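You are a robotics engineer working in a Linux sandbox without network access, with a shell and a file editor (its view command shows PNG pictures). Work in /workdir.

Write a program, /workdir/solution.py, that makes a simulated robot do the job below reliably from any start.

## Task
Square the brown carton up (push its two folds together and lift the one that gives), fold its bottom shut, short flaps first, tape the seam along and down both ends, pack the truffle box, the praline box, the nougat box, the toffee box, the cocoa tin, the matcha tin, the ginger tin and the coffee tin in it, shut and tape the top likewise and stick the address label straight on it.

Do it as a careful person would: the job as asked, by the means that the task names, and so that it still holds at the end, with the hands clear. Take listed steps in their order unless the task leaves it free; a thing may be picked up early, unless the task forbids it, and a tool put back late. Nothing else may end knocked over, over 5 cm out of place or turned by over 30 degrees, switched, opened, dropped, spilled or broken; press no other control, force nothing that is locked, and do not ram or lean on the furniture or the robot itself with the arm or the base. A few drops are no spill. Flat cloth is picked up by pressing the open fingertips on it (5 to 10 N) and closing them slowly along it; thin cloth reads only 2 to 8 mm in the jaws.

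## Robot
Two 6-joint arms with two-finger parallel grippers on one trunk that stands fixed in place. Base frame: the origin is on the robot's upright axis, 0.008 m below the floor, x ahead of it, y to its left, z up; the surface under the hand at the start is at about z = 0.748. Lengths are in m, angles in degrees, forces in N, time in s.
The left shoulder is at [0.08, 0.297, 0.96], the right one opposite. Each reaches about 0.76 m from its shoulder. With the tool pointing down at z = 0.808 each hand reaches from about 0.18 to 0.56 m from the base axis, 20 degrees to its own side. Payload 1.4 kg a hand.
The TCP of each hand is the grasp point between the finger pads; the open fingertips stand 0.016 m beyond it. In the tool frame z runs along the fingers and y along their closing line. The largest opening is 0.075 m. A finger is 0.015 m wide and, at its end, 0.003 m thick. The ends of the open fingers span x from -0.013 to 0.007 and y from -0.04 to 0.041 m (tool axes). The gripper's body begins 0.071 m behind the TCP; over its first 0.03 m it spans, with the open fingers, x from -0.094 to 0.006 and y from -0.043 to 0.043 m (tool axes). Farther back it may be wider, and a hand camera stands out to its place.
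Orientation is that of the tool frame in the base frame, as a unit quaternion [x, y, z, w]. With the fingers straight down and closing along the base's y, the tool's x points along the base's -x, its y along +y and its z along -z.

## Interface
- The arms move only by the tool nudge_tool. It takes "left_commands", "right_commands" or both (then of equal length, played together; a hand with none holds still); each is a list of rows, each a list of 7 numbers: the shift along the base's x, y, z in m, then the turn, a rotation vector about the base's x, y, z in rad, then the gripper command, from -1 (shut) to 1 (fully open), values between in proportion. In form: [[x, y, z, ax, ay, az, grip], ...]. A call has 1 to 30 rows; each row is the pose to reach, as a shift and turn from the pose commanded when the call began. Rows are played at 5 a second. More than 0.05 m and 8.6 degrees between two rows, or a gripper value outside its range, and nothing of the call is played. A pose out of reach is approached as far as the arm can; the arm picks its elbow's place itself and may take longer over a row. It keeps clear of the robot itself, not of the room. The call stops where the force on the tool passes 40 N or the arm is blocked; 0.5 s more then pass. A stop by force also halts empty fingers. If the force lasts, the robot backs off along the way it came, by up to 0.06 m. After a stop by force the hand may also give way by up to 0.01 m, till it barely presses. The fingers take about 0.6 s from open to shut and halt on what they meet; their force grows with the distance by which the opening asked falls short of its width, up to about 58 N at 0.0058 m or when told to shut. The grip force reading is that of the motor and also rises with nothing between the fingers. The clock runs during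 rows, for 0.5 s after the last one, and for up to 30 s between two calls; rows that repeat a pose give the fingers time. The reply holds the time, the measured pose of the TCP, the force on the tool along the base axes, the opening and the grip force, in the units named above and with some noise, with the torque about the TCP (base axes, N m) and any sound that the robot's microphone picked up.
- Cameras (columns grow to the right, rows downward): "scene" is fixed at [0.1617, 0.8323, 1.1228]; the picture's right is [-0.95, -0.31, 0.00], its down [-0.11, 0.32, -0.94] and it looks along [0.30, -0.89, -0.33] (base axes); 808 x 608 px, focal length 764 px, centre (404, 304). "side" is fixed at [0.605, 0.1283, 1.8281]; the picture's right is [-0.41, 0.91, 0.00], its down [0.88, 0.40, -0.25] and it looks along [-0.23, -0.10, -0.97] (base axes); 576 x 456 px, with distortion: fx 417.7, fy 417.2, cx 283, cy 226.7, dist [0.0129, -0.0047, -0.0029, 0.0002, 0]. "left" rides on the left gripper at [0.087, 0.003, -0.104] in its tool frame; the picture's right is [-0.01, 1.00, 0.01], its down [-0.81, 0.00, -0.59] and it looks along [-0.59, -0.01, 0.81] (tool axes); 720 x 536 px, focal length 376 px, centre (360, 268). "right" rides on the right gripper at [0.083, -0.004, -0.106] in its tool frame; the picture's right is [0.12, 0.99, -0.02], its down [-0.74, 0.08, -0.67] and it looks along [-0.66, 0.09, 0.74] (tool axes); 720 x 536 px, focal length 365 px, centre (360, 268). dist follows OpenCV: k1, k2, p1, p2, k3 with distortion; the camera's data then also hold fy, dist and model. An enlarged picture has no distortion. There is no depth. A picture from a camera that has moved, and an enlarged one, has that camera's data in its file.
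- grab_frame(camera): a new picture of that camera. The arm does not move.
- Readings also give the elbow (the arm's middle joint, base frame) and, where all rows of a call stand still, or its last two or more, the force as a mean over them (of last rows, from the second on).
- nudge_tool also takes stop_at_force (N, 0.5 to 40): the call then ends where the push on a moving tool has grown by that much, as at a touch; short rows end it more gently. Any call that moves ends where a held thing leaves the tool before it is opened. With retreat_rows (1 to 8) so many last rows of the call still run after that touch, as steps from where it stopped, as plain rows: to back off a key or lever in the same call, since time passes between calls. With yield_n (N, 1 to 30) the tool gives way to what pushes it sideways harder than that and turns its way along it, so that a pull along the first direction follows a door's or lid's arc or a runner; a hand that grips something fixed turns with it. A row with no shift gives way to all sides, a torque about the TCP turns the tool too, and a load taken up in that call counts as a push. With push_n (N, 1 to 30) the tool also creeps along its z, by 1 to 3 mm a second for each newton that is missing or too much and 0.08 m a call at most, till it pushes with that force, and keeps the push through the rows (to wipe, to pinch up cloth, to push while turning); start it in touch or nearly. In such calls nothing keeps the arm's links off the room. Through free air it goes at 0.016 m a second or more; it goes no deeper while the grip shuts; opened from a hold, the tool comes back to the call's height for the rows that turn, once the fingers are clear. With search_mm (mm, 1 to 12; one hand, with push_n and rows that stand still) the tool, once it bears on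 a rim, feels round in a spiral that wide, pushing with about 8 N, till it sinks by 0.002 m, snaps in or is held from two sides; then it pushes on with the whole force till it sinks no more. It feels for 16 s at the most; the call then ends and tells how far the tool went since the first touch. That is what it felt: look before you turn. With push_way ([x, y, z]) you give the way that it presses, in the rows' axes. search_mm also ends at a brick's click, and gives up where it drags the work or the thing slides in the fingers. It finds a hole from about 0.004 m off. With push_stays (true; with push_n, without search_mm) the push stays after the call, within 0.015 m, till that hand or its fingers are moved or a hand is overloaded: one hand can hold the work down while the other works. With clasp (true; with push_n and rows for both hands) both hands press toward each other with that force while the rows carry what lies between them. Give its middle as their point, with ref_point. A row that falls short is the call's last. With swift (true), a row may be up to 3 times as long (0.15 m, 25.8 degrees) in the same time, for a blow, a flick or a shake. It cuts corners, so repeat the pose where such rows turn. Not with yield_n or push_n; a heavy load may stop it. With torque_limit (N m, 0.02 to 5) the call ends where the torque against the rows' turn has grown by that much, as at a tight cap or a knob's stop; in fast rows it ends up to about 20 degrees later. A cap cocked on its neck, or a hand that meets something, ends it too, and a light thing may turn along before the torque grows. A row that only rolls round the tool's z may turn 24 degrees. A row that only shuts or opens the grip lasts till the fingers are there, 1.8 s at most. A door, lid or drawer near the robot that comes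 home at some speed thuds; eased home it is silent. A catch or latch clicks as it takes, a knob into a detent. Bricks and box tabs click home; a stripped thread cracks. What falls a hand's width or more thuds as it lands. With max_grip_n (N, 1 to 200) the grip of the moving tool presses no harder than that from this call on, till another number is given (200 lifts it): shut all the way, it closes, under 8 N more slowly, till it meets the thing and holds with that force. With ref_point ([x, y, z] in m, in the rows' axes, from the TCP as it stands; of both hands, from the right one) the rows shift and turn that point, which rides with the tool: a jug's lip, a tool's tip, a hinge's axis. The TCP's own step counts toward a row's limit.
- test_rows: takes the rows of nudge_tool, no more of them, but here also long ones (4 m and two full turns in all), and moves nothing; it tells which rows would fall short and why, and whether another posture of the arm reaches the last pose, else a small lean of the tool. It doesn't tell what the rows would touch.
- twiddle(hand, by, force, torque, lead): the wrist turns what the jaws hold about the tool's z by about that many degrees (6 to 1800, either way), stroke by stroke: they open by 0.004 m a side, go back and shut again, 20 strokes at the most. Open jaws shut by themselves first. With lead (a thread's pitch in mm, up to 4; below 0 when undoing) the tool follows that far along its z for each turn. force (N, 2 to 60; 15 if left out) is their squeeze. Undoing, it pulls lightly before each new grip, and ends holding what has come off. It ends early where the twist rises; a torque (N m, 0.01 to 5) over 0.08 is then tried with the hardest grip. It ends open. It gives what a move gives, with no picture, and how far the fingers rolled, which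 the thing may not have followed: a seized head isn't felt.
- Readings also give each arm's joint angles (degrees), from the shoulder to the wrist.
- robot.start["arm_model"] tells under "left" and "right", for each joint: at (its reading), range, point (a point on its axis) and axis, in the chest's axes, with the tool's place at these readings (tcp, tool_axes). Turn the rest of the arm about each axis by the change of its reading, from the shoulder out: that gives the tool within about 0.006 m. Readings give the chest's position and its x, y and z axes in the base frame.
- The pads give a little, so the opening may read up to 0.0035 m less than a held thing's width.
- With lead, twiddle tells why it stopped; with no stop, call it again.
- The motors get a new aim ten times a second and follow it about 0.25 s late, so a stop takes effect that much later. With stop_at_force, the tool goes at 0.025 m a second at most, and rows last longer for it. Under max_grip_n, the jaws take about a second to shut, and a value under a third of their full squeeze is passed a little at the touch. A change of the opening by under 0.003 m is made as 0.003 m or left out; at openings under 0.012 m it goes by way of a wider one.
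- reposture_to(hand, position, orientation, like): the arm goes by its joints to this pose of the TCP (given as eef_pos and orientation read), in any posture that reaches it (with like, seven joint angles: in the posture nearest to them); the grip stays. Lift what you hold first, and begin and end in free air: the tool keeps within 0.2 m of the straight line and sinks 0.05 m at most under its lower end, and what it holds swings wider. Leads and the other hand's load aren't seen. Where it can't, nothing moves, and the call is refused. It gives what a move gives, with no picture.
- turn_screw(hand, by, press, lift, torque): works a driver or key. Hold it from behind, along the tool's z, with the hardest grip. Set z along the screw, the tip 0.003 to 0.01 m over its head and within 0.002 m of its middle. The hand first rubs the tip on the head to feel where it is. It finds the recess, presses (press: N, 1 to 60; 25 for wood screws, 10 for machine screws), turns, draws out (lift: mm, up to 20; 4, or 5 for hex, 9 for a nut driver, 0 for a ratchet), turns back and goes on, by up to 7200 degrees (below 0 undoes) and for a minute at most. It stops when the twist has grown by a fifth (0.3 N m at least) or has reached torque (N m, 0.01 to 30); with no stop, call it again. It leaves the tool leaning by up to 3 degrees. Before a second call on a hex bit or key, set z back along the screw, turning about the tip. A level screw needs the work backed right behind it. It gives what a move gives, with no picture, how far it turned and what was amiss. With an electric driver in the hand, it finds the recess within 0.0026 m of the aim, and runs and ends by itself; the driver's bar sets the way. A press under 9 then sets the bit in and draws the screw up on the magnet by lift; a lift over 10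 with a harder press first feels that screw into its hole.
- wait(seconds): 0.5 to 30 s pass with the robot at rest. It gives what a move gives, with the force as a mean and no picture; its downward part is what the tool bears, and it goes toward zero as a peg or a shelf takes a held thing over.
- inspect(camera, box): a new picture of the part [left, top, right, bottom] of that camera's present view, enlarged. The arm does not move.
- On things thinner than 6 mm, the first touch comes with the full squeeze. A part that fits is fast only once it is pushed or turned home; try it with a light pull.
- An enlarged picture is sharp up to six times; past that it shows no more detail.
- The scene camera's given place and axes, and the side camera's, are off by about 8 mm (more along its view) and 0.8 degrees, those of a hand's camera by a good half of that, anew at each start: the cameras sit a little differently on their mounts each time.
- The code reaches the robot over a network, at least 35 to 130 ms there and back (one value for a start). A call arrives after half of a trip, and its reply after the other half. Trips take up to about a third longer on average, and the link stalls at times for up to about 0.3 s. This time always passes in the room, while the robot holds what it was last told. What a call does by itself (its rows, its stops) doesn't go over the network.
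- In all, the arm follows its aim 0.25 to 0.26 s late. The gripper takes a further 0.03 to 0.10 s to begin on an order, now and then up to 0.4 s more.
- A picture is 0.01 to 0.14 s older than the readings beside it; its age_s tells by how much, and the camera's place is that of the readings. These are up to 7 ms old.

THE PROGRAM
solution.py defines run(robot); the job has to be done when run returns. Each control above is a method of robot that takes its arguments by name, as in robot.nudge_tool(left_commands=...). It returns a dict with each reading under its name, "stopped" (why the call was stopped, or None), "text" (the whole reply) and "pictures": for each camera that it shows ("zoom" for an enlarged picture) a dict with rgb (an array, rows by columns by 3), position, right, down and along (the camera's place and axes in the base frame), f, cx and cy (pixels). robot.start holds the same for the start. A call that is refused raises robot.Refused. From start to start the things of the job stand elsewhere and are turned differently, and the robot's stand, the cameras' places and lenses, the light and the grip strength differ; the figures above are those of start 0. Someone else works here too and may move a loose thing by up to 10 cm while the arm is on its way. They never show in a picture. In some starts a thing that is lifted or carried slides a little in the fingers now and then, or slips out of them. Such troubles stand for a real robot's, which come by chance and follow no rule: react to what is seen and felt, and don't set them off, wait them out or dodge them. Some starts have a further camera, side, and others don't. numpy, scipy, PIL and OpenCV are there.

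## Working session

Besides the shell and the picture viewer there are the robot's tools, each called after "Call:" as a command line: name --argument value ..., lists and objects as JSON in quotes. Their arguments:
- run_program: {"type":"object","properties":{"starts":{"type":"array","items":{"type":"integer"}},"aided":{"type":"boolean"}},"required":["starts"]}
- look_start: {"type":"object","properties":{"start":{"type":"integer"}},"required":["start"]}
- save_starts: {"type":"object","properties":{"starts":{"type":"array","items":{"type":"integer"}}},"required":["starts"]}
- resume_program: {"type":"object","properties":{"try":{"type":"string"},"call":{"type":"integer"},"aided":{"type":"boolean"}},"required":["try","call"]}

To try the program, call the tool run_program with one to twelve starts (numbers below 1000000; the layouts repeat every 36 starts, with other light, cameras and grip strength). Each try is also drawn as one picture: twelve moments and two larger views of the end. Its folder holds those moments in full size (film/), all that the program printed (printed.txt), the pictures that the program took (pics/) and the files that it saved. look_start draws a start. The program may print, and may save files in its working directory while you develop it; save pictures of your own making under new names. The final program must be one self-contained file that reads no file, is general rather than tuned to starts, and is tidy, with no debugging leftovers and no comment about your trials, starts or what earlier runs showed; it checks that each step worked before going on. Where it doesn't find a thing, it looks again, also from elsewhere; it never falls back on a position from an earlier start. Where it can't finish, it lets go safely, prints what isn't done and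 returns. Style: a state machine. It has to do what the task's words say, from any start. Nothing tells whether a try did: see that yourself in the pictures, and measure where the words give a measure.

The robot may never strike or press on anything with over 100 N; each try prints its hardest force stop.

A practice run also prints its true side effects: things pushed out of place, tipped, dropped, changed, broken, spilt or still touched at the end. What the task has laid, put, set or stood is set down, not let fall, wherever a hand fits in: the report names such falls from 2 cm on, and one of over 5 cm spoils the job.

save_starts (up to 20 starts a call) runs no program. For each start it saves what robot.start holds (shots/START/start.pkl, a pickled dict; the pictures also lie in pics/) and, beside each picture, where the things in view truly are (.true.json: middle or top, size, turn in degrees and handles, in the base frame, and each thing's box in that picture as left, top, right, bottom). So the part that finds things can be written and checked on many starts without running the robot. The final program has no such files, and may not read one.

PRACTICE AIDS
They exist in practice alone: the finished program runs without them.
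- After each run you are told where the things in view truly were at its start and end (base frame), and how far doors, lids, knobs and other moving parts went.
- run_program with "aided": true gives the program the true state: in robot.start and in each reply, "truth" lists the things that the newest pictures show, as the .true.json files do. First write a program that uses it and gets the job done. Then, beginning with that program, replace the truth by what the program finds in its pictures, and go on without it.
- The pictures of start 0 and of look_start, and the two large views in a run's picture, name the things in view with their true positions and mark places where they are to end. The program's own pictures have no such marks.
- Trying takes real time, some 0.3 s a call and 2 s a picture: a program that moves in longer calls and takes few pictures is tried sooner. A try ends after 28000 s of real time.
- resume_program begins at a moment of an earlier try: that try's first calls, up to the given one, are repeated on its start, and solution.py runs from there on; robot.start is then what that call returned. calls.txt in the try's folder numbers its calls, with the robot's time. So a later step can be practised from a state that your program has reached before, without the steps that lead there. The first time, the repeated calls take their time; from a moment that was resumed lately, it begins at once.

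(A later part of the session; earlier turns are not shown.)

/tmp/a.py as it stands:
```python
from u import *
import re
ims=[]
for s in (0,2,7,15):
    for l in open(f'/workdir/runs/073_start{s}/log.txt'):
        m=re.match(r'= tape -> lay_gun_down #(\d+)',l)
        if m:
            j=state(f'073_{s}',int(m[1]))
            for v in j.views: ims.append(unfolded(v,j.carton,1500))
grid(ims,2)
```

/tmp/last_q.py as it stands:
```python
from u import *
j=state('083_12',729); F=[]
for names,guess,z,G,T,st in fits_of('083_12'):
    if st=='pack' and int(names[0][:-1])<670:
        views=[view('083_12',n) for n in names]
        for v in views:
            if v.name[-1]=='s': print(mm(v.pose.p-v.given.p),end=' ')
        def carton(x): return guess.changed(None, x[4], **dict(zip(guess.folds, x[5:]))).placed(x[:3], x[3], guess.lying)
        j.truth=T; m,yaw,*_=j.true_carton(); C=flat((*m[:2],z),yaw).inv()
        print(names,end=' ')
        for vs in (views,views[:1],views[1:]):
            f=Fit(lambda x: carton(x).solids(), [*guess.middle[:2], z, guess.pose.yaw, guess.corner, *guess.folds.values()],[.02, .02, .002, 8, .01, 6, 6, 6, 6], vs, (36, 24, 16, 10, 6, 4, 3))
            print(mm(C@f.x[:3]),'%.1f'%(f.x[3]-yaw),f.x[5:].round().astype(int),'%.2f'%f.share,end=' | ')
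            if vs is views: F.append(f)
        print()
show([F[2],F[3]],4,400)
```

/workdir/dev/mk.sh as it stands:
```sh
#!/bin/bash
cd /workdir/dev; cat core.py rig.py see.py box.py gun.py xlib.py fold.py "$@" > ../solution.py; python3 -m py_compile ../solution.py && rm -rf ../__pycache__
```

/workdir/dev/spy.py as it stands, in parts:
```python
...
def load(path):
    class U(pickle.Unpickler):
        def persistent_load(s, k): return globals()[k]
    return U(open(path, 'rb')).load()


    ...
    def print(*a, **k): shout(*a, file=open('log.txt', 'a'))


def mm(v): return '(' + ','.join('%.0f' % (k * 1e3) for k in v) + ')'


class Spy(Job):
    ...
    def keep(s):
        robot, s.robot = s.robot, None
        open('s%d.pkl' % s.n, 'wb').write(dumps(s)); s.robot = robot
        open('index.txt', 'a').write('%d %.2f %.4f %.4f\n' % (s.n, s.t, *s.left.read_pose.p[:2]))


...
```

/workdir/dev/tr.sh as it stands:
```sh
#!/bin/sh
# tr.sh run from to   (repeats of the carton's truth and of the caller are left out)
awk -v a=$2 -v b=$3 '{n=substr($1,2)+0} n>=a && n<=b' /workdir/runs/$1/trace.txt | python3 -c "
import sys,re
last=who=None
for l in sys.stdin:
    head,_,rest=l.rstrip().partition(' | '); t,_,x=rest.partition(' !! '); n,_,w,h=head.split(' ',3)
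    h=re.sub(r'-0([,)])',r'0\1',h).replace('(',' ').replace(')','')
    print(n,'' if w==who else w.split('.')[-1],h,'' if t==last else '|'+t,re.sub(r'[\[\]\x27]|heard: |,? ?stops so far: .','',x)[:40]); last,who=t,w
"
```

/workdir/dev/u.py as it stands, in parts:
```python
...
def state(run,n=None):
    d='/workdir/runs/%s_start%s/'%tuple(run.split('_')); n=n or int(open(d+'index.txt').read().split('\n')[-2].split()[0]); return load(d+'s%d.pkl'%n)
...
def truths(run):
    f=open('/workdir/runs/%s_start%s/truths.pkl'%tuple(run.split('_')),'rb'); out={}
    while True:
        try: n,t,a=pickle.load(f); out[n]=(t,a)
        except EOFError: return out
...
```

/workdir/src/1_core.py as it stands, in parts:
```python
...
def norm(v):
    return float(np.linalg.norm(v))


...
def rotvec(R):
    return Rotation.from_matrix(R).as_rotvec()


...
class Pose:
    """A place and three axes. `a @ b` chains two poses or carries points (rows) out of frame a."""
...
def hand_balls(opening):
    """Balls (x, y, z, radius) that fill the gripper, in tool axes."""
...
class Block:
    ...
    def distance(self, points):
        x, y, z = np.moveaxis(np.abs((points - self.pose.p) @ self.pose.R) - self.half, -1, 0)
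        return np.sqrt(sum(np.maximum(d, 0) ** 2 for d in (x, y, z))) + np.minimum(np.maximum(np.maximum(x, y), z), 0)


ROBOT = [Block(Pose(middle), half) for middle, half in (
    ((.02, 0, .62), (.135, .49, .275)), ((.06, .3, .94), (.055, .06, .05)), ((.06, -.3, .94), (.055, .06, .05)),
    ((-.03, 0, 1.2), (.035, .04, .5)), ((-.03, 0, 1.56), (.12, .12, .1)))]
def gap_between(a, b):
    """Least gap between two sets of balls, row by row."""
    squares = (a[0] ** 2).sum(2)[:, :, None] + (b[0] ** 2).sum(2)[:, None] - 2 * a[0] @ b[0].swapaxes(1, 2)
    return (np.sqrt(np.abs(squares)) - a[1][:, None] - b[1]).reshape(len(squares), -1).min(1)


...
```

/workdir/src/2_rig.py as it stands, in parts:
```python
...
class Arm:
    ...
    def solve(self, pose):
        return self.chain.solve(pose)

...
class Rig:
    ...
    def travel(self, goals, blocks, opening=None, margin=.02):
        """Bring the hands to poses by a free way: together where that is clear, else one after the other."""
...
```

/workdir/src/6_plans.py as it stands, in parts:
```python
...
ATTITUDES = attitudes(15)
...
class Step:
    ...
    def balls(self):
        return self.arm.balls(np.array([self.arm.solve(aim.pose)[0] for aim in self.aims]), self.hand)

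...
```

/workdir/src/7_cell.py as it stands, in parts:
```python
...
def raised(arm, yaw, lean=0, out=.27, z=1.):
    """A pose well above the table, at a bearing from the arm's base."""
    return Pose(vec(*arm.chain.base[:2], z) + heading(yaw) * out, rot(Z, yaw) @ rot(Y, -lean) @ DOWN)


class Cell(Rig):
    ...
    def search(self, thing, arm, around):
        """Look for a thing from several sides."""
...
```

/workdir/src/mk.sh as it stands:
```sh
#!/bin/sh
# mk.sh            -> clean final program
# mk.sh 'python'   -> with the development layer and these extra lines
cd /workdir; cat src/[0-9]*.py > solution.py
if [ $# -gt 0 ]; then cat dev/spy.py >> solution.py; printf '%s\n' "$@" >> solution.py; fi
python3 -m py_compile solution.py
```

View /tmp/g.png

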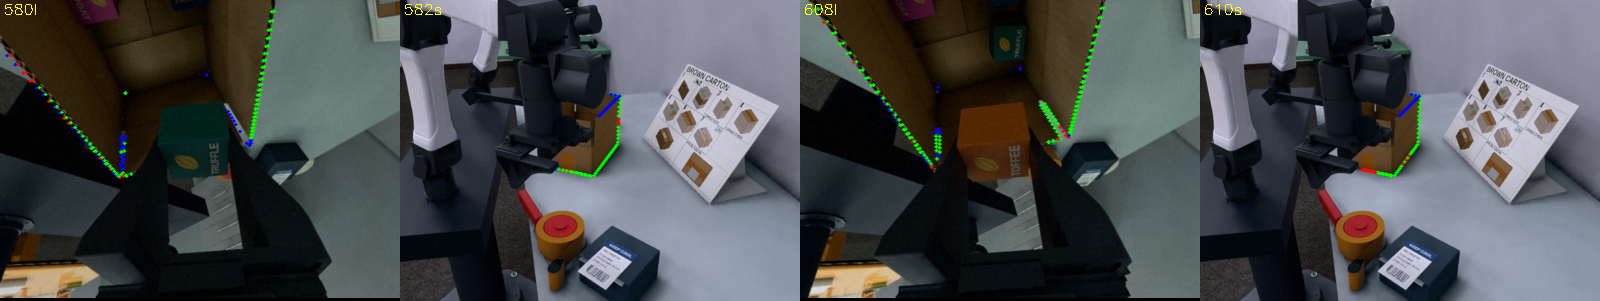

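```bash
cd /workdir; grep -h "out of reach" runs/083_start*/trace.txt | sed 's/.*!!//' | cut -c1-260 | sort | uniq -c | head -4; dev/tr.sh 083_start13 846 858 | cut -c1-170; sed -n '/^def hand_balls/,$p' src/1_core.py
```

```text
      1  out of reach ["right hand out of reach, approached as far as the arm can: row 16 (row 16: the arm would meet the robot's body; short by 0.003 m and 0.0 degrees)"]
      1  out of reach ["right hand out of reach, approached as far as the arm can: row 16 (row 16: the arm would meet the robot's body; short by 0.004 m and 1.0 degrees)"]
      1  out of reach ["right hand out of reach, approached as far as the arm can: row 17 (row 17: the arm would meet the robot's body; short by 0.003 m and 0.0 degrees)"]
      1  out of reach ["right hand out of reach, approached as far as the arm can: row 18 (row 18: the arm would meet the robot's body; short by 0.005 m and 1.0 degrees)"]
#846 press_roller r 497,-126,114 e -1,-2,-6 F -1,-1,0 w22 l 514,-51,94 e -5,5,-14 F 0,1,18 w0 |T(497,-126,53) y-50 t90 c88 f96/96/90/90?  rip
#847  r 464,-86,114 e -3,-1,-6 F 0,1,2 w22 l 514,-51,94 e -5,5,-14 F 0,1,17 w0   rip, rip
#848  r 445,-61,113 e -2,2,-6 F 0,0,0 w22 l 514,-51,94 e -5,5,-14 F 1,0,17 w0   rip
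#849  r 435,-49,113 e 0,-2,-7 F 0,-3,1 w22 l 514,-51,94 e -5,5,-14 F 1,0,17 w0  
#850 float_roller r 374,65,253 e 0,0,0 F 0,-1,-2 w22 l 518,-55,102 e 0,0,0 F 0,1,17 w0  out of reach right hand out of reach, ap
#853  r 417,-5,101 e 4,15,7 F 1,0,-1 w22 l 520,-57,111 e 2,-2,8 F 0,0,1 w0  
#855  r 410,-29,86 e -3,-10,-8 F 1,2,-4 w22  
#856  r 411,-23,94 e -2,-3,0 F -1,-2,-5 w22  
#857  r 413,-19,98 e 1,1,4 F -1,0,-4 w22  
#858  r 414,-18,97 e 1,1,2 F -1,0,-4 w22  
def hand_balls(opening):
    """Balls (x, y, z, radius) that fill the gripper, in tool axes."""
    balls = []
    for z, xs, out, r in ((.011, (-.008, .002), .002, .005), (0, (-.009, .001), .003, .007),
                          (-.018, (-.022, -.002), .005, .010), (-.038, (-.048, -.026, -.005), .008, .013),
                          (-.058, (-.082, -.055, -.03, -.007), .011, .014)):
        balls += [(x, s * (opening / 2 + out), z, r) for x in xs for s in (1, -1)]
    balls += [(x, y, -.086, .023) for x in (-.075, -.044, -.013) for y in (-.024, .024)]
    balls += [(-.044, 0, -.125, .04), (-.044, 0, -.166, .042), (.095, 0, -.118, .019)]
    balls += [(x, 0, -.125, .009) for x in (.01, .03, .05, .07)]
    return np.array(balls)


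class Chain:
    """One arm: base yaw, three pitch joints, wrist yaw and roll."""
    USED = [0, 1, 3, 4, 5, 6]
    LEVEL = np.radians([0, 0, 90, 0, 90, 0])

    def __init__(self, model, chest):
        used = self.USED
        self.limits = np.radians(model['range'])[used]
        self.zero = np.radians(model['at'])[used]
        self.points = chest @ np.array(model['point'])[used]
        self.axes = np.array([unit(chest.R @ model['axis'][i]) for i in used])
        self.tool = chest @ Pose(model['tcp'], Rotation.from_matrix(np.array(model['tool_axes']).T).as_matrix())
        self.tool, self.points, self.axes = self.joints(self.LEVEL)
        self.zero = self.LEVEL
        base, shoulder, elbow, pitch, yaw, roll = self.points
        self.base, self.shoulder = base, shoulder
        self.upper, self.fore, self.neck = norm(elbow - shoulder), norm(pitch - elbow), yaw[0] - pitch[0]
        self.bend = math.atan2(pitch[2] - elbow[2], pitch[0] - elbow[0])
        centre = vec(yaw[0], roll[1], roll[2])
        self.wrist = self.tool.inv() @ centre
        self.sign = np.sign([self.axes[0, 2], 1, 1, 1, self.axes[4, 2], self.axes[5, 0]])
        links = [(1, shoulder + (elbow - shoulder) * s, .048) for s in (0, .25, .5, .75, 1)]
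        links += [(2, pitch - X * d, .04) for d in (0, .05, .1, .15, .2)]
        links += [(3, centre + Z * .055, .04), (3, (pitch + centre) / 2 + Z * .035, .036)]
        self.link, self.link_ball = [k[0] for k in links], np.array([[*k[1], k[2]] for k in links])

    def frames(self, Q):
        """Turn and shift of each link for rows of joint angles."""
        R, t, out = np.eye(3)[None], np.zeros((1, 3)), []
        for axis, point, a in zip(self.axes, self.points, (np.atleast_2d(Q) - self.zero).T):
            K = np.array([[0, -axis[2], axis[1]], [axis[2], 0, -axis[0]], [-axis[1], axis[0], 0]])
            step = np.eye(3) + np.sin(a)[:, None, None] * K + (1 - np.cos(a))[:, None, None] * (K @ K)
            t = t + (R @ (point - step @ point)[..., None])[..., 0]
            R = R @ step
            out.append((R, t))
        return out

    def joints(self, q):
        links = [Pose(t[0], R[0]) for R, t in self.frames(q)]
        return (links[-1] @ self.tool, np.array([k @ p for k, p in zip(links, self.points)]),
                np.array([k.R @ a for k, a in zip(links, self.axes)]))

    def pose(self, q):
        R, t = self.frames(q)[-1]
        return Pose(t[0], R[0]) @ self.tool

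    def balls(self, Q, hand):
        """Centres (rows, balls, 3) and radii of the arm's balls, then of the given ones of the hand."""
        links = self.frames(Q)
        arm = np.stack([links[i][0] @ b[:3] + links[i][1] for i, b in zip(self.link, self.link_ball)], 1)
        R, t = links[-1]
        tool = (self.tool @ hand[:, :3]) @ R.transpose(0, 2, 1) + t[:, None]
        return np.concatenate([arm, tool], 1), np.r_[self.link_ball[:, 3], hand[:, 3]]

    def solve_all(self, P, R):
        """Joint angles for rows of tool places and axes, and their margins in degrees (below 0: out of reach)."""
        w = P + R @ self.wrist - self.base
        turn = np.arctan2(w[:, 1], w[:, 0])
        c, s = np.cos(turn), np.sin(turn)
        yaw = np.arcsin(np.clip(c * R[:, 1, 2] - s * R[:, 0, 2], -1, 1))
        pitch = (np.arctan2(-R[:, 2, 2], c * R[:, 0, 2] + s * R[:, 1, 2]) + np.pi / 2) % (2 * np.pi) - np.pi / 2
        roll = np.arctan2(c * R[:, 1, 0] - s * R[:, 0, 0], c * R[:, 1, 1] - s * R[:, 0, 1])
        a = np.hypot(w[:, 0], w[:, 1]) - (self.shoulder[0] - self.base[0]) - self.neck * np.cos(pitch)
        b = w[:, 2] - (self.shoulder[2] - self.base[2]) + self.neck * np.sin(pitch)
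        d = np.hypot(a, b)
        elbow = np.arccos(np.clip((d * d - self.upper ** 2 - self.fore ** 2) / (2 * self.upper * self.fore), -1, 1))
        lift = np.arctan2(a, b) - np.arctan2(self.fore * np.sin(elbow), self.upper + self.fore * np.cos(elbow))
        elbow += self.bend - np.pi / 2
        Q = self.LEVEL + self.sign * np.column_stack([turn, lift, elbow, pitch - lift - elbow, yaw, roll])
        margin = np.degrees(np.minimum(Q - self.limits[:, 0], self.limits[:, 1] - Q).min(1))
        return Q, np.minimum(margin, (self.upper + self.fore - d) * 1000)

    def solve(self, pose):
        Q, margin = self.solve_all(pose.p[None], pose.R[None])
        return Q[0], margin[0]

    def strain(self, q, forces):
        """How far the soft joints give while the arm exerts (force, point) pairs."""
        _, points, axes = self.joints(q)
        return sum(np.sum(axes * np.cross(at - points, force), 1) for force, at in forces) / STIFFNESS


# ---------------------------------------------------------------- room and paths

class Block:
    """An obstacle: a box with a pose and half sizes."""

    def __init__(self, pose, half):
        self.pose, self.half = pose, np.array(half, float)

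    def distance(self, points):
        x, y, z = np.moveaxis(np.abs((points - self.pose.p) @ self.pose.R) - self.half, -1, 0)
        return np.sqrt(sum(np.maximum(d, 0) ** 2 for d in (x, y, z))) + np.minimum(np.maximum(np.maximum(x, y), z), 0)


ROBOT = [Block(Pose(middle), half) for middle, half in (
    ((.02, 0, .62), (.135, .49, .275)), ((.06, .3, .94), (.055, .06, .05)), ((.06, -.3, .94), (.055, .06, .05)),
    ((-.03, 0, 1.2), (.035, .04, .5)), ((-.03, 0, 1.56), (.12, .12, .1)))]


def gap_between(a, b):
    """Least gap between two sets of balls, row by row."""
    squares = (a[0] ** 2).sum(2)[:, :, None] + (b[0] ** 2).sum(2)[:, None] - 2 * a[0] @ b[0].swapaxes(1, 2)
    return (np.sqrt(np.abs(squares)) - a[1][:, None] - b[1]).reshape(len(squares), -1).min(1)


class Space:
    """The room as one arm has it, with its hand's balls and the other arm's."""

    def __init__(self, chain, hand, blocks, other=None):
        self.chain, self.hand, self.blocks, self.other = chain, hand, ROBOT + list(blocks), other
        self.slack = np.r_[np.full(len(chain.link), .008), np.clip(np.linalg.norm(hand[:, :3], axis=1) * .05, 0, .008)]
        self.middles, self.spans = np.array([(b.pose.p, np.abs(b.pose.R) @ b.half) for b in self.blocks]).swapaxes(0, 1)

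    def gaps(self, Q):
        """The least gap in each posture, as far as it is under 0.03 m."""
        centres, radii = self.chain.balls(Q, self.hand)
        centres, radii, own = centres[:, 2:], (radii + self.slack)[2:], len(self.chain.link) - 2
        low, high = centres.min(0), centres.max(0)
        middle, span = (low + high) / 2, (high - low) / 2 + radii[:, None] + .03
        gap = np.minimum(.03, .02 + gap_between((centres[:, :3], radii[:3]), (centres[:, own:], radii[own:])))
        close = (np.abs(middle - self.middles[:, None]) < span + self.spans[:, None]).all(2)
        close[:, 0] = False
        for block, near in zip(self.blocks, close):
            if near.any():
                gap = np.minimum(gap, (block.distance(centres[:, near]) - radii[near]).min(1))
        if self.other is not None:
            close = (np.abs(middle - self.other[0][0, :, None]) < span + self.other[1][:, None, None]).all(2)
            if close.any():
                near, theirs = close.any(0), close.any(1)
                gap = np.minimum(gap, gap_between((centres[:, near], radii[near]), (self.other[0][:, theirs], self.other[1][theirs])))
        return gap

    def route(self, q0, q1, margin=.02):
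        """Joint way points from q0 to q1. Near its two ends the way may be as tight as they are."""
        ends = np.array([q0, q1])
        tight = np.minimum(self.gaps(ends) - .001, margin)

        def free(a, b):
            Q = np.linspace(a, b, int(np.abs(b - a).max() / .025) + 2)
            away = np.abs(Q[:, None] - ends).max(2)
            return (self.gaps(Q) >= np.minimum((tight + np.maximum(away - .03, 0) * .03).min(1), margin)).all()

        if free(q0, q1):
            return [q0, q1]
        rng = np.random.default_rng(0)
        low = np.maximum(self.chain.limits[:, 0] + .1, ends.min(0) - .8)
        high = np.minimum(self.chain.limits[:, 1] - .1, ends.max(0) + .8)
        low[2] = max(low[2], .5)
        trees = [[(q0, None)], [(q1, None)]]
        for i in range(2000):
            tree, other = trees[i % 2], trees[1 - i % 2]
            aim = rng.uniform(low, high)
            near = min(tree, key=lambda node: norm(node[0] - aim))
            new = near[0] + (aim - near[0]) * min(1, rng.uniform(.15, .7) / norm(aim - near[0]))
            if not free(near[0], new):
                continue
            tree.append((new, near))
            meet = min(other, key=lambda node: norm(node[0] - new))
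            if free(new, meet[0]):
                halves = [[], []]
                for half, node in ((halves[i % 2], tree[-1]), (halves[1 - i % 2], meet)):
                    while node:
                        half.append(node[0])
                        node = node[1]
                return shortened(halves[0][::-1] + halves[1], free, rng)
        return self.route(q0, q1, margin / 2) if margin > .008 else None


def shortened(way, free, rng):
    for _ in range(60):
        if len(way) < 3:
            break
        i, j = sorted(rng.choice(len(way) - 1, 2, replace=False))
        a, b = (way[k] + (way[k + 1] - way[k]) * rng.uniform() for k in (i, j))
        if free(way[i], way[j + 1]):
            way = way[:i + 1] + way[j + 1:]
        elif free(a, b):
            way = way[:i + 1] + [a, b] + way[j + 1:]
    return way
```

```bash
cd /workdir; sed -n '/^def shutting_plan/,/^def nudging_plan/p' src/6_plans.py; grep -n "^TAPING\|^AT_WALL\|STEADY =\|^TAB" -A2 src/6_plans.py; sed -n '/def space/,$p' src/2_rig.py
```

```text
def shutting_plan():
    """In the carton's frame: the open hand comes down astride the seam's left end and holds both long flaps shut."""
    def way(lean):
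        R = rot(Y, lean) @ DOWN
        return [touch(vec(-.08, 0, BOARD + z), R, -Z).exerting(-Z * force, opening) for z, force, opening in (
            (.075, 0, .075), (.04, 2, .075), (.02, 6, .075), (.01, 8, .06), (0, 10, .05), (0, 14, .05))]

    return Plan(((abs(lean + 10) / 200, way(lean)) for lean in range(-50, 31, 10)), Arm.FULL, Carton(folds=SHUT).blocks(SIDES))


SHUT = dict.fromkeys(ENDS + SIDES, 90)
STEADY = ((-.04, .06), (0, .06), (.04, .06))


@cache
def dab_plan(*points):
    """In the carton's frame: the shut fingertips come down on one of these points of its top."""
    return Plan(((.7 * (1 + R[2, 2]) + abs(R[2, 0]) * .2, [touch(vec(*p, BOARD), R, -Z)]) for p in points for R in attitudes(15, 60)),
                0, Carton(folds=SHUT).blocks())


def gun_grip(reverse):
    """The tool on the gun's handle; reversed, its camera is on the side of the roll."""
    return Pose((-.045 if reverse else -.065, -.0175, .026), frame(sin(20) * X - cos(20) * Z, X if reverse else -X))


@cache
def gun_plan(reverse):
    return Plan([(0, [Aim(gun_grip(reverse) + Z * .06), Aim(gun_grip(reverse))])], .045)


@cache
def nudging_plan(far):
209:STEADY = ((-.04, .06), (0, .06), (.04, .06))
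210-
211-
--
242:AT_WALL, ON_TOP, TAB = LONG / 2 + BOARD + Gun.ROLLER_RADIUS, BOARD + Gun.ROLLER_RADIUS, .058
243:TAPING = ((AT_WALL + .03, -.053, 10), (AT_WALL, -.053, 10), (AT_WALL, .01, 10), (.06, ON_TOP, 0), (0, ON_TOP, -10),
244-          (-.05, ON_TOP, -25), (-.1, ON_TOP, -52), (-AT_WALL, .005, -55), (-AT_WALL, -.06, -55), (-AT_WALL - .03, -.06, -34))
245-
    def space(self, arm, blocks, opening=None, other=True):
        return Space(arm.chain, arm.hand(opening), blocks, self.other(arm).balls() if other else None)

    def travel(self, goals, blocks, opening=None, margin=.02):
        """Bring the hands to poses by a free way: together where that is clear, else one after the other."""
        ends, openings = {}, opening if isinstance(opening, dict) else dict.fromkeys(goals, opening)
        for arm, pose in goals.items():
            ends[arm], reach = arm.solve(pose)
            if reach < 0:
                raise Trouble(f'the {arm.name} hand does not reach {np.round(pose.p, 3)}')
        rows = None
        if len(goals) == 2:
            spaces = {arm: self.space(arm, blocks, openings.get(arm), False) for arm in goals}
            ways = {arm: spaces[arm].route(arm.q, q, margin) for arm, q in ends.items()}
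            if all(ways.values()):
                rows = {arm: joint_rows(spaces[arm], way) for arm, way in ways.items()}
                n = max(map(len, rows.values()))
                rows = {arm: np.array(r + r[-1:] * (n - len(r))) for arm, r in rows.items()}
                gaps = gap_between(*(arm.balls(r) for arm, r in rows.items()))
                if gaps.min() < min(.03, gaps[0] - .002, gaps[-1] - .002):
                    rows = None
        if rows:
            return self.follow(rows, openings)
        waiting = list(goals)
        while waiting:
            for arm in waiting:
                space = self.space(arm, blocks, openings.get(arm))
                apart = gap_between(arm.balls(ends[arm]), space.other)[0] > (0 if waiting[1:] else -.035)
                way = space.route(arm.q, ends[arm], margin) if apart else None
                if way:
                    break
            else:
                raise Trouble(f'no free way for the {arm.name} hand')
            self.follow({arm: joint_rows(space, way)}, openings)
            waiting.remove(arm)

    def follow(self, rows, openings):
        for arm in rows:
            arm.relax()
        pause = 2 * any(openings.get(arm) is not None and openings[arm] < arm.width - .015 for arm in rows)
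        stopped = self.play({arm: [Aim(arm.chain.pose(q), opening=openings.get(arm)) for q in [r[0]] * pause + list(r)] for arm, r in rows.items()})
        if stopped:
            raise Trouble(f'an arm was stopped on its way: {stopped}')


def joint_rows(space, way):
    """Rows along joint way points, slow at the ends, at corners and where there is little room."""
    parts = [np.linspace(a, b, int(np.abs(b - a).max() / .03) + 2)[1:] for a, b in zip(way, way[1:])]
    Q = np.vstack([way[0], *parts])
    poses, pace = [space.chain.pose(q) for q in Q], np.interp(space.gaps(Q), (.01, .03), (.35, 1))
    lengths = [max(norm(u.p - v.p) / .04, angle(u.R, v.R) / 8, np.abs(a - b).max() / .15) + 1e-6 for u, v, a, b in zip(poses, poses[1:], Q, Q[1:])]
    pace[np.cumsum([0, *map(len, parts)])] = .3
    far = np.cumsum([0, *lengths])
    pace = (pace + .4 * np.abs(far - far[:, None])).min(1)
    times = np.cumsum([0, *(lengths / pace[1:])])
    return list(np.transpose([np.interp(np.linspace(0, times[-1], int(times[-1]) + 2)[1:], times, joint) for joint in Q.T]))
```

```bash
cd /workdir; grep -h "float_roller.*out of reach" runs/083_start*/trace.txt | sed 's/ e(.*| T/ T/' | cut -c1-330; sed -n '/^def rolling/,/^def good_grip/p' src/6_plans.py | head -18; sed -n '/def play/,/def space/p' src/2_rig.py; dev/q <<'E'
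from u import *
for r,n0,ns in (('083_13',775,(849,850,853)),('083_12',1080,(1081,))):
    j=state(r,n0); T=truths(r)
    for n in ns:
        (ql,*_),(qr,w,f,cmd,b)=T[n][1]; print(r,n,np.degrees(qr).round(),np.degrees(cmd).round())
        B=j.right.chain.balls(cmd,hand_balls(.02)); A=j.left.chain.balls(ql,hand_balls(0))
        D=np.linalg.norm(B[0][0][:,None]-A[0][0],axis=2)-B[1][:,None]-A[1]; k=np.unravel_index(D.argmin(),D.shape); print('  arms',mm([D.min()]),k,[ (mm([(b.distance(B[0][0,2:])-B[1][2:]).min()]),(b.distance(B[0][0,2:])-B[1][2:]).argmin()+2) for b in ROBOT[:3]],len(B[1]))
print(np.degrees(j.right.chain.limits))
E
```

```text
#850 1364s roll_tape.float_roller r(374,65,253) T(497,-126,53) y-50 t90 c88 f96/96/90/90? !! out of reach ['right hand out of reach, approached as far as the arm can: row 1 (row 1: the arm would meet the other arm; short by 0.006 m and 1.0 degrees)']
#915 1478s roll_tape.float_roller r(379,47,259) T(511,-144,53) y-48 t90 c88 f96/96/90/90? !! out of reach ['right hand out of reach, approached as far as the arm can: row 3 (row 3: the arm would meet the other arm; short by 0.007 m and 0.0 degrees)']
#975 1591s roll_tape.float_roller r(389,34,259) T(524,-157,53) y-46 t90 c88 f96/96/90/90? !! out of reach ['right hand out of reach, approached as far as the arm can: row 3 (row 3: the arm would meet the other arm; short by 0.007 m and 0.0 degrees)']
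#772 1200s roll_tape.float_roller r(376,57,253) T(503,-126,52) y-49 t90 c88 f94/97/90/90? !! out of reach ['right hand out of reach, approached as far as the arm can: row 1 (row 1: the arm would meet the other arm; short by 0.01 m and 2.0 degrees)']
def rolling(grip, x, z, pitch, force=(0, 0, 0)):
    """In the carton's frame: the gun's roller on the line of the seam, the gun pitched about it."""
    R = rot(Y, pitch + 90) @ rot(X, 90)
    return Aim(tip_at(vec(x, 0, z), R, Gun.ROLLER) @ grip, force, None, grip.inv() @ Gun.ROLLER)


AT_WALL, ON_TOP, TAB = LONG / 2 + BOARD + Gun.ROLLER_RADIUS, BOARD + Gun.ROLLER_RADIUS, .058
TAPING = ((AT_WALL + .03, -.053, 10), (AT_WALL, -.053, 10), (AT_WALL, .01, 10), (.06, ON_TOP, 0), (0, ON_TOP, -10),
          (-.05, ON_TOP, -25), (-.1, ON_TOP, -52), (-AT_WALL, .005, -55), (-AT_WALL, -.06, -55), (-AT_WALL - .03, -.06, -34))


@cache
def taping_plan(first=0):
    grip = gun_grip(True)
    return Plan([(0, [rolling(grip, *k) for k in TAPING[first:]])], .02, load=Gun('').balls(grip.inv()))


PIVOT = vec(0, -.0575, -.0225)
    def play(self, rows, **options):
        """Play rows of aims, equally many for each arm. Returns why it stopped early, or None."""
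        lists = {}
        for arm, aims in rows.items():
            lists[arm], opening = [], arm.opening
            for aim in aims:
                if arm.reach(aim.pose) < -1:
                    raise Trouble(f'the {arm.name} hand does not reach {np.round(aim.pose.p, 3)}')
                opening = opening if aim.opening is None else aim.opening
                lists[arm].append((arm.row(aim), opening, aim))
        steps = [{arm: (arm.command, arm.opening, arm.aim) for arm in lists}]
        for row in zip(*lists.values()):
            last, row = steps[-1], dict(zip(lists, row))
            n = max(int(max(norm(row[a][0].p - last[a][0].p) / .048, angle(row[a][0].R, last[a][0].R) / 8.3)) for a in row)
            steps += [{a: (last[a][0].toward(row[a][0], (i + 1) / (n + 1)), *row[a][1:]) for a in row} for i in range(n + 1)]
        return self.send(steps[1:], options)

    def send(self, steps, options):
        """Send rows of (command, opening, aim). Card that springs away from open jaws stops a call, but is no reason to end."""
        while steps:
            part, arms = steps[:30], list(steps[0])
            for arm in arms:
                self.anchor(arm)
            commands = {arm.name + '_commands': [
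                [*map(float, step[arm][0].p - arm.command.p), *map(float, rotvec(step[arm][0].R @ arm.command.R.T)),
                 float(np.clip(2 * step[arm][1] / Arm.FULL - 1, -1, 1))] for step in part] for arm in arms}
            reply = self.call('nudge_tool', **commands, **options)
            stopped = reply['stopped'] or ('out of reach' if 'out of reach' in reply['text'] else None)
            loss = re.search(r'row (\d+) \((left|right) hand\): the held thing left', stopped or '')
            part = part[:max(int(loss[1]), 1)] if loss else part
            for arm in arms:
                (arm.command, arm.opening, arm.aim), arm.adrift = part[-1][arm], arm.adrift or bool(stopped)
            if stopped and not (loss and getattr(self, loss[2]).opening > .005):
                for arm in arms:
                    arm.restart()
                return stopped
            steps = steps[len(part):]
        return None

    def anchor(self, arm):
        """After a stop, tell the arm its pose outright, so that the next rows start from a known one."""
        if arm.adrift:
            pose = arm.row(arm.aim)
            with suppress(Trouble):
                reply = self.call('reposture_to', hand=arm.name, position=pose.p.tolist(),
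                                  orientation=Rotation.from_matrix(pose.R).as_quat().tolist())
                arm.command, arm.adrift = (arm.read_pose, True) if reply['stopped'] else (pose, False)

    def go(self, ways, speed=.1, spin=30, hold=0, **options):
        """Move along straight lines through way points (poses or aims), the arms in step."""
        ways = {arm: [w if isinstance(w, Aim) else Aim(w) for w in (way if isinstance(way, list) else [way])]
                for arm, way in ways.items()}
        rows, last = {arm: [] for arm in ways}, {arm: arm.aim for arm in ways}
        for i in range(max(map(len, ways.values()))):
            aims = {arm: way[min(i, len(way) - 1)] for arm, way in ways.items()}
            seconds = max(max(norm(a.pose @ a.at - last[arm].pose @ a.at) / speed, angle(a.pose.R, last[arm].pose.R) / spin,
                              norm(a.force - last[arm].force) / 15) for arm, a in aims.items())
            n = max(1, math.ceil(seconds * 5 - .2))
            for arm, aim in aims.items():
                rows[arm] += [last[arm].toward(aim, (j + 1) / n) for j in range(n)]
            last = aims
        return self.play({arm: row + row[-1:] * hold for arm, row in rows.items()}, **options)

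    def jaws(self, arm, opening, hold=2, **options):
        aim = arm.aim
        return self.play({arm: [Aim(aim.pose, aim.force, opening, aim.at)] * (1 + hold)}, **options)

    def settle(self, *arms, tolerance=.0015, tries=4):
        """Make up for friction and load until the tools are where they are aimed."""
        for attempt in range(tries):
            late = [arm for arm in arms if norm(arm.lag()) > tolerance + attempt * .0008]
            if not late:
                return
            for arm in late:
                arm.correct()
            self.play({arm: [arm.aim] * 2 for arm in late})

    def back_off(self, shifts, speed=.08):
        """Take the force off and shift the hands, toward their bases as far as their reach needs."""
        ways = {}
        for arm, shift in shifts.items():
            inward = unit((arm.chain.base - arm.aim.pose.p) * (1, 1, 0))
            aims = [arm.aim.exerting() + (shift + inward * d) for d in (0, .01, -.01, .02, -.02, .035, .05)]
            ways[arm] = [arm.aim.exerting(), max(aims, key=lambda aim: min(arm.reach(aim.pose), 2))]
        return self.go(ways, speed)

    def space(self, arm, blocks, opening=None, other=True):
083_13 849 [ 65.  12. 125. -29. 131. -41.] [ 66.  13. 125. -30. 131. -40.]
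  arms (46) (np.int64(31), np.int64(8)) [('(117)', np.int64(46)), ('(186)', np.int64(39)), ('(53)', np.int64(2))] 51
083_13 850 [ 66.  13. 125. -30. 132. -42.] [ 72.  17. 119. -34. 140. -46.]
  arms (22) (np.int64(31), np.int64(4)) [('(110)', np.int64(46)), ('(149)', np.int64(39)), ('(50)', np.int64(2))] 51
083_13 853 [ 72.  20. 122. -39. 138. -43.] [ 72.  19. 122. -39. 140. -46.]
  arms (40) (np.int64(31), np.int64(4)) [('(93)', np.int64(46)), ('(143)', np.int64(39)), ('(48)', np.int64(2))] 51
083_12 1081 [ 26.   1. 149.  31. 109. -86.] [ 26.   0. 150.  31. 110. -85.]
  arms (251) (np.int64(10), np.int64(13)) [('(23)', np.int64(39)), ('(417)', np.int64(10)), ('(56)', np.int64(2))] 51
[[-148.  173.]
 [ -88.  118.]
 [   2.  175.]
 [ -88.   88.]
 [   2.  178.]
 [-118.  118.]]
```

```bash
cd /workdir; cat > /tmp/hook.py <<'E'
def HOOK(j):
    rng=np.random.default_rng(1); L,R=j.arms; out=[]
    j.travel({a:raised(a,a.side*20) for a in j.arms},[],.02)
    def rnd(a,lo,hi):
        while True:
            P=Pose(rng.uniform(lo,hi),ATTITUDES[rng.integers(len(ATTITUDES))]); q,m=a.solve(P)
            if m>6: return q
    def rows(a,Q): return [[*map(float,p.p-a.command.p),*map(float,rotvec(p.R@a.command.R.T)),-.5] for p in map(a.chain.pose,Q)]
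    H=hand_balls(.02)
    while len(out)<700:
        both=len(out)%3>0
        qr=rnd(R,(.3,-.1,.8),(.55,.15,1.05)) if both else rnd(R,(.16,-.6,.76),(.3,0,.95))
        ql=rnd(L,(.3,-.15,.8),(.55,.1,1.)) if both else L.q
        s=np.linspace(0,1,200)[:,None]; QR,QL=R.q+(qr-R.q)*s,L.q+(ql-L.q)*s
        B,A=R.chain.balls(QR,H),L.chain.balls(QL,H)
        g=gap_between(A,B) if both else (ROBOT[0].distance(B[0][:,3:])-B[1][3:]).min(1)
        if g.min()>0: continue
        e=np.argmax(g<0); b=np.flatnonzero(g[:e]>.06)
        if not len(b): continue
        idx=np.r_[np.linspace(0,b[-1],9)[1:-1],np.linspace(b[-1],e,23)][:,None]/199
        QR,QL=R.q+(qr-R.q)*idx,L.q+(ql-L.q)*idx
        try: t=j.robot.test_rows(right_commands=rows(R,QR),left_commands=rows(L,QL))['text']
        except Exception as x: t='ERR %s'%x
        out.append((both,QL,QR,t))
    pickle.dump(out,open('meet.pkl','wb')); j.keep(); j.state=None
E
src/mk.sh "$(cat /tmp/hook.py)"
```

```text
(no output)
```

Call:
run_program --starts '[0]' --aided true

```text
start 0: the program ran to its end; ended at 86 s after 701 calls; force stops 0; side effects: none; picture: runs/084_start0/film.png
truly, at the start (base frame, m): brown carton middle [0.387, 0.045, 0.749], turned -89.0 degrees; truffle box middle [0.423, 0.257, 0.766], turned -152.0 degrees; brown carton inside top [0.343, 0.044, 0.831], turned -89.0 degrees; praline box middle [0.328, 0.382, 0.766], turned 79.0 degrees; nougat box middle [0.602, 0.26, 0.766], turned 83.0 degrees; toffee box middle [0.51, 0.197, 0.766], turned -107.0 degrees; cocoa tin middle [0.322, 0.272, 0.766], turned 84.0 degrees; matcha tin middle [0.476, 0.336, 0.766], turned -6.0 degrees; ginger tin middle [0.392, 0.38, 0.766], turned 173.0 degrees; coffee tin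 middle [0.311, 0.206, 0.766], turned 79.0 degrees; address label middle [0.366, -0.559, 0.823], turned -68.0 degrees; brown carton back bottom flap middle [0.3, -0.117, 0.759], turned to 0.0 degrees (shut 90.0, open 0.0); brown carton front bottom flap middle [0.296, 0.043, 0.749], turned to 0.0 degrees (shut 90.0, open 0.0); brown carton left bottom flap middle [0.299, 0.078, 0.756], turned to 0.0 degrees (shut 90.0, open 0.0); brown carton back wall middle [0.391, -0.115, 0.759], turned to 178.0 degrees (shut 90.0, open 0.0); brown carton left wall middle [0.387, 0.08, 0.756], turned to 2.0 degrees (shut 90.0, open 0.0)
truly, at the end (base frame, m): brown carton middle [0.387, 0.045, 0.749], turned -89.0 degrees; truffle box middle [0.423, 0.257, 0.766], turned -152.0 degrees; brown carton inside top [0.343, 0.044, 0.831], turned -89.0 degrees; praline box middle [0.328, 0.382, 0.766], turned 79.0 degrees; nougat box middle [0.602, 0.26, 0.766], turned 83.0 degrees; toffee box middle [0.51, 0.197, 0.766], turned -107.0 degrees; cocoa tin middle [0.322, 0.272, 0.766], turned 84.0 degrees; matcha tin middle [0.476, 0.336, 0.766], turned -6.0 degrees; ginger tin middle [0.392, 0.38, 0.766], turned 173.0 degrees; coffee tin middle [0.311, 0.206, 0.766], turned 79.0 degrees; address label middle [0.366, -0.559, 0.823], turned -68.0 degrees; red tape gun middle [0.37, -0.36, 0.777], turned -11.0 degrees; label feeder middle [0.396, -0.546, 0.785], turned -68.0 degrees; brown carton right bottom flap middle [0.305, -0.152, 0.752], turned to -0.0 degrees (shut 90.0, open 0.0); brown carton right wall middle [0.392, -0.15, 0.752], turned to 2.0 degrees (shut 90.0, open 0.0); brown carton back bottom flap middle [0.3, -0.117, 0.759], turned to 0.0 degrees (shut 90.0, open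 0.0)
truly, parts that move: brown carton back bottom flap turns from 90 (shut) to 0 (open) degrees: 0 at the start, 0 to 0 on the way, 0 at the end; brown carton front bottom flap turns from 90 (shut) to 0 (open) degrees: 0 at the start, 0 to 0 on the way, 0 at the end; brown carton left bottom flap turns from 90 (shut) to 0 (open) degrees: 0 at the start, 0 to 0 on the way, 0 at the end; brown carton back wall turns from 90 (shut) to 0 (open) degrees: 178 at the start, 178 to 178 on the way, 178 at the end; brown carton left wall turns from 90 (shut) to 0 (open) degrees: 2 at the start, 2 to 2 on the way, 2 at the end; brown carton right bottom flap turns from 90 (shut) to 0 (open) degrees: -0 at the start, -0 to -0 on the way, -0 at the end; brown carton right wall turns from 90 (shut) to 0 (open) degrees: 2 at the start, 2 to 2 on the way, 2 at the end
done 0 {} 1
```

```bash
cd /workdir; python3 -c "
import pickle,glob
o=pickle.load(open(sorted(glob.glob('runs/*/meet.pkl'))[-1],'rb'))
for k in o[:3]: print(k[3][:420]); print()"
```

```text
every row is in reach

every row is in reach

every row is in reach
```

```bash
cd /workdir; dev/q <<'E'
from u import *
import re
o=pickle.load(open('/workdir/runs/084_start0/meet.pkl','rb')); j=state('084_0'); L,R=j.arms; H=hand_balls(.02)
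print(Counter((k[0],re.sub(r'[\d.]+','N',k[3])[:90]) for k in o).most_common(6))
G={0:[],1:[]}
for both,QL,QR,t in o:
    m=re.search(r'rows? (\d+)[^;:]*: the arm would meet',t)
    if m:
        i=int(m[1])-1; B,A=R.chain.balls(QR[i],H),L.chain.balls(QL[i],H)
        D=np.linalg.norm(B[0][0][:,None]-A[0][0],axis=2)-B[1][:,None]-A[1] if both else (ROBOT[0].distance(B[0][0])-B[1]+(np.arange(51)<3))[:,None]
        G[both].append((round(D.min()*1e3),*map(int,np.unravel_index(D.argmin(),D.shape))))
for k in G: print(len(G[k]),sorted(G[k])[::-1][:30])
E
```

```text
[((True, 'every row is in reach'), 451), ((False, 'every row is in reach'), 201), ((False, "right hand would fall short: row N, N (row N: the arm would meet the robot's body; short b"), 12), ((False, "right hand would fall short: row N (row N: the arm would meet the robot's body; short by N"), 8), ((False, "right hand would fall short: row N, N, N (row N: the arm would meet the robot's body; shor"), 7), ((True, 'left hand would fall short: row N (row N: the arm would meet the other arm; short by N m a'), 4)]
31 [(18, 42, 0), (13, 18, 0), (11, 31, 0), (7, 30, 0), (6, 15, 0), (6, 13, 0), (5, 31, 0), (5, 31, 0), (5, 12, 0), (4, 39, 0), (4, 12, 0), (3, 39, 0), (2, 46, 0), (2, 42, 0), (2, 42, 0), (2, 39, 0), (2, 38, 0), (2, 15, 0), (1, 43, 0), (1, 39, 0), (1, 39, 0), (1, 39, 0), (1, 39, 0), (0, 46, 0), (0, 46, 0), (0, 30, 0), (0, 14, 0), (-1, 46, 0), (-1, 39, 0), (-2, 39, 0)]
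15 [(23, 22, 14), (12, 10, 5), (11, 10, 33), (4, 24, 10), (4, 3, 11), (3, 45, 31), (3, 39, 10), (3, 10, 11), (2, 39, 10), (0, 10, 38), (-1, 43, 10), (-1, 30, 10), (-1, 6, 10), (-2, 10, 7), (-3, 45, 10)]
```

```bash
cd /workdir; sed -i 's/H=hand_balls(.02)/H=np.vstack([hand_balls(.075),hand_balls(0)])/; /^print(Counter/d; s/\[:30\]/[:8]/' /tmp/last_q.py; cat >> /tmp/last_q.py <<'E'
for r,n0,n in (('083_13',775,850),('083_13',775,915),('083_13',775,975),('083_5',603,772),('083_12',1080,1081),('083_12',1080,1096)):
    j=state(r,n0); T=truths(r); (ql,_,_,cl,_),(qr,w,f,cmd,b)=T[n][1]; cmd=cmd-j.right.errors[:6]; ql=(ql if cl is None else cl)-j.left.errors[:6]
    B=j.right.nominal.balls(cmd,H); A=j.left.nominal.balls(ql,H)
    print(r,n,mm(gap_between(A,B)),mm([(ROBOT[0].distance(B[0][0,3:])-B[1][3:]).min()]),np.degrees(j.right.errors[:6]).round(1),np.degrees(j.left.errors[:6]).round(1))
E
cp /tmp/last_q.py /tmp/a.py; dev/q < /tmp/a.py; sed -n '/^class Arm/,/^class Rig/p' src/2_rig.py; grep -n "^def ease" -A3 src/6_plans.py; sed -n '/^class Step/,/^class Plan/p' src/6_plans.py
```

```text
class Arm:
    FULL = .075
    MOST = np.radians([5, 5, 5, 14, 14, 8])

    def __init__(self, name, model, reading):
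        self.name, self.model, self.chest = name, model, Pose(reading['chest position'])
        self.chain = self.nominal = Chain(model, self.chest)
        self.side, self.errors = np.sign(self.chain.base[1]), np.zeros(15)
        self.held, self.grip, self.busy, self.adrift = None, None, False, False
        self.read(reading)
        self.opening = self.width
        self.restart()

    def calibrate(self, errors):
        """Take these errors into account: six joint offsets, the base's shift, the camera's shift and turn."""
        q = self.solve(self.aim.pose)[0] + errors[:6] - self.errors[:6]
        self.errors, self.chain = errors, Chain(self.model, self.chest + errors[6:9])
        self.aim = Aim(self.chain.pose(q), self.aim.force, None, self.aim.at)

    def camera(self, read_q, mount, errors=None):
        """Where the hand's camera truly is at these joint readings."""
        errors = self.errors if errors is None else errors
        return self.nominal.pose(read_q + errors[:6]) @ mount @ twist(errors[9:]) + errors[6:9]

    def read(self, reading):
        key = self.name + '_'
        self.read_pose = Pose(reading[key + 'eef_pos'], Rotation.from_quat(reading[key + 'orientation']).as_matrix())
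        self.read_q = self.nominal.solve(self.read_pose)[0]
        self.force = np.array(reading.get(key + 'mean force', reading[key + 'ft_force']))
        self.width, self.squeeze = reading[key + 'gripper_width'], reading[key + 'gripper_force']

    def restart(self):
        """After a stop the arm is told to stay where it is."""
        self.command, self.aim = self.read_pose, Aim(self.pose)
        self.relax()

    def relax(self):
        self.bias, self.shift = np.zeros(6), np.zeros(3)

    @property
    def q(self):
        return self.read_q + self.errors[:6]

    @property
    def pose(self):
        return self.chain.pose(self.q)

    def solve(self, pose):
        return self.chain.solve(pose)

    def reach(self, pose):
        return self.solve(pose)[1]

    def hand(self, opening=None):
        balls = hand_balls(self.width if opening is None else opening)
        return np.vstack([balls, self.held.balls(self.grip.inv())]) if self.held else balls

    def balls(self, Q=None, hand=None):
        """The room that the other arm has to leave to this one."""
        centres, radii = self.chain.balls(self.q if Q is None else Q, self.hand() if hand is None else hand)
        return centres, radii + .02 * (np.arange(len(radii)) < len(self.chain.link) + len(hand_balls(0)))

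    def row(self, aim):
        """The command that brings the soft arm, with its offsets, to an aim."""
        q = self.solve(aim.pose + self.shift)[0]
        forces = [(aim.force, aim.pose @ aim.at)]
        if self.held:
            forces.append((Z * self.held.WEIGHT, aim.pose @ self.grip.inv() @ self.held.BALANCE))
        strain = self.chain.strain(q, forces)
        return self.nominal.pose(np.clip(q + strain + self.bias - self.errors[:6], *(self.chain.limits + (.02, -.02)).T))

    def lag(self):
        """How far the tool's working point is from its aim."""
        return self.aim.pose @ self.aim.at - self.pose @ self.aim.at

    def correct(self):
        """Add to the joints' commands what they fell short by."""
        change = self.solve(self.aim.pose)[0] - self.q
        self.bias = (self.bias + change) / max(np.abs((self.bias + change) / self.MOST).max(), 1)

    def urge(self, shift):
        """Shift the commands from now on, without changing the aims."""
        self.shift = (self.shift + shift) / max(norm(self.shift + shift) / .04, 1)


class Rig:
25:def ease(gap):
26-    """1 for a gap that is ample, 0 for one that is too tight."""
27-    return np.minimum(gap / .015 + .3, 1)
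28-
class Step:
    """One hand's way through a step. Its merit is 1 at best, and 0 or less where it can't be done."""

    def __init__(self, merit=-1., arm=None, aims=(), hand=None):
        self.merit, self.arm, self.aims, self.hand = merit, arm, aims, hand

    @cached_property
    def balls(self):
        return self.arm.balls(np.array([self.arm.solve(aim.pose)[0] for aim in self.aims]), self.hand)

    @property
    def swept(self):
        """Centres and radii of all the room that the arm needs on the way."""
        centres, radii = self.balls
        return centres.reshape(1, -1, 3), np.tile(radii, len(centres))


class Plan:Traceback (most recent call last):
  File "/tmp/last_q.py", line 9, in <module>
    D=np.linalg.norm(B[0][0][:,None]-A[0][0],axis=2)-B[1][:,None]-A[1] if both else (ROBOT[0].distance(B[0][0])-B[1]+(np.arange(51)<3))[:,None]
                                                                                     ~~~~~~~~~~~~~~~~~~~~~~~~~~~~~~~^^~~~~~~~~~~~~~~~~
ValueError: operands could not be broadcast together with shapes (90,) (51,) 
```

```bash
cd /workdir; sed -i 's/np.arange(51)/np.arange(90)/' /tmp/a.py; dev/q < /tmp/a.py
```

```text
31 [(3, 37, 0), (2, 46, 0), (0, 46, 0), (-1, 46, 0), (-2, 5, 0), (-7, 37, 0), (-7, 30, 0), (-7, 13, 0)]
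15 [(12, 10, 5), (4, 3, 11), (3, 39, 10), (-1, 6, 10), (-2, 10, 7), (-3, 45, 10), (-3, 34, 10), (-6, 30, 10)]
083_13 850 (11) (111) [ 0.4 -0.1  0.1 -0.5  0.6 -1.1] [-0.   0.1  0.2  2.5  1.9  0.7]
083_13 915 (22) (121) [ 0.4 -0.1  0.1 -0.5  0.6 -1.1] [-0.   0.1  0.2  2.5  1.9  0.7]
083_13 975 (21) (131) [ 0.4 -0.1  0.1 -0.5  0.6 -1.1] [-0.   0.1  0.2  2.5  1.9  0.7]
083_5 772 (9) (113) [-0.2 -0.   0.7  2.9 -0.7 -1.5] [0.2 0.3 0.2 2.9 1.3 0.4]
083_12 1081 (222) (8) [ 1.1 -0.2  0.1 -3.7  2.   0.6] [-0.1  0.3 -0.   0.6  1.9  0.4]
083_12 1096 (221) (8) [ 1.1 -0.2  0.1 -3.7  2.   0.6] [-0.1  0.3 -0.   0.6  1.9  0.4]
```

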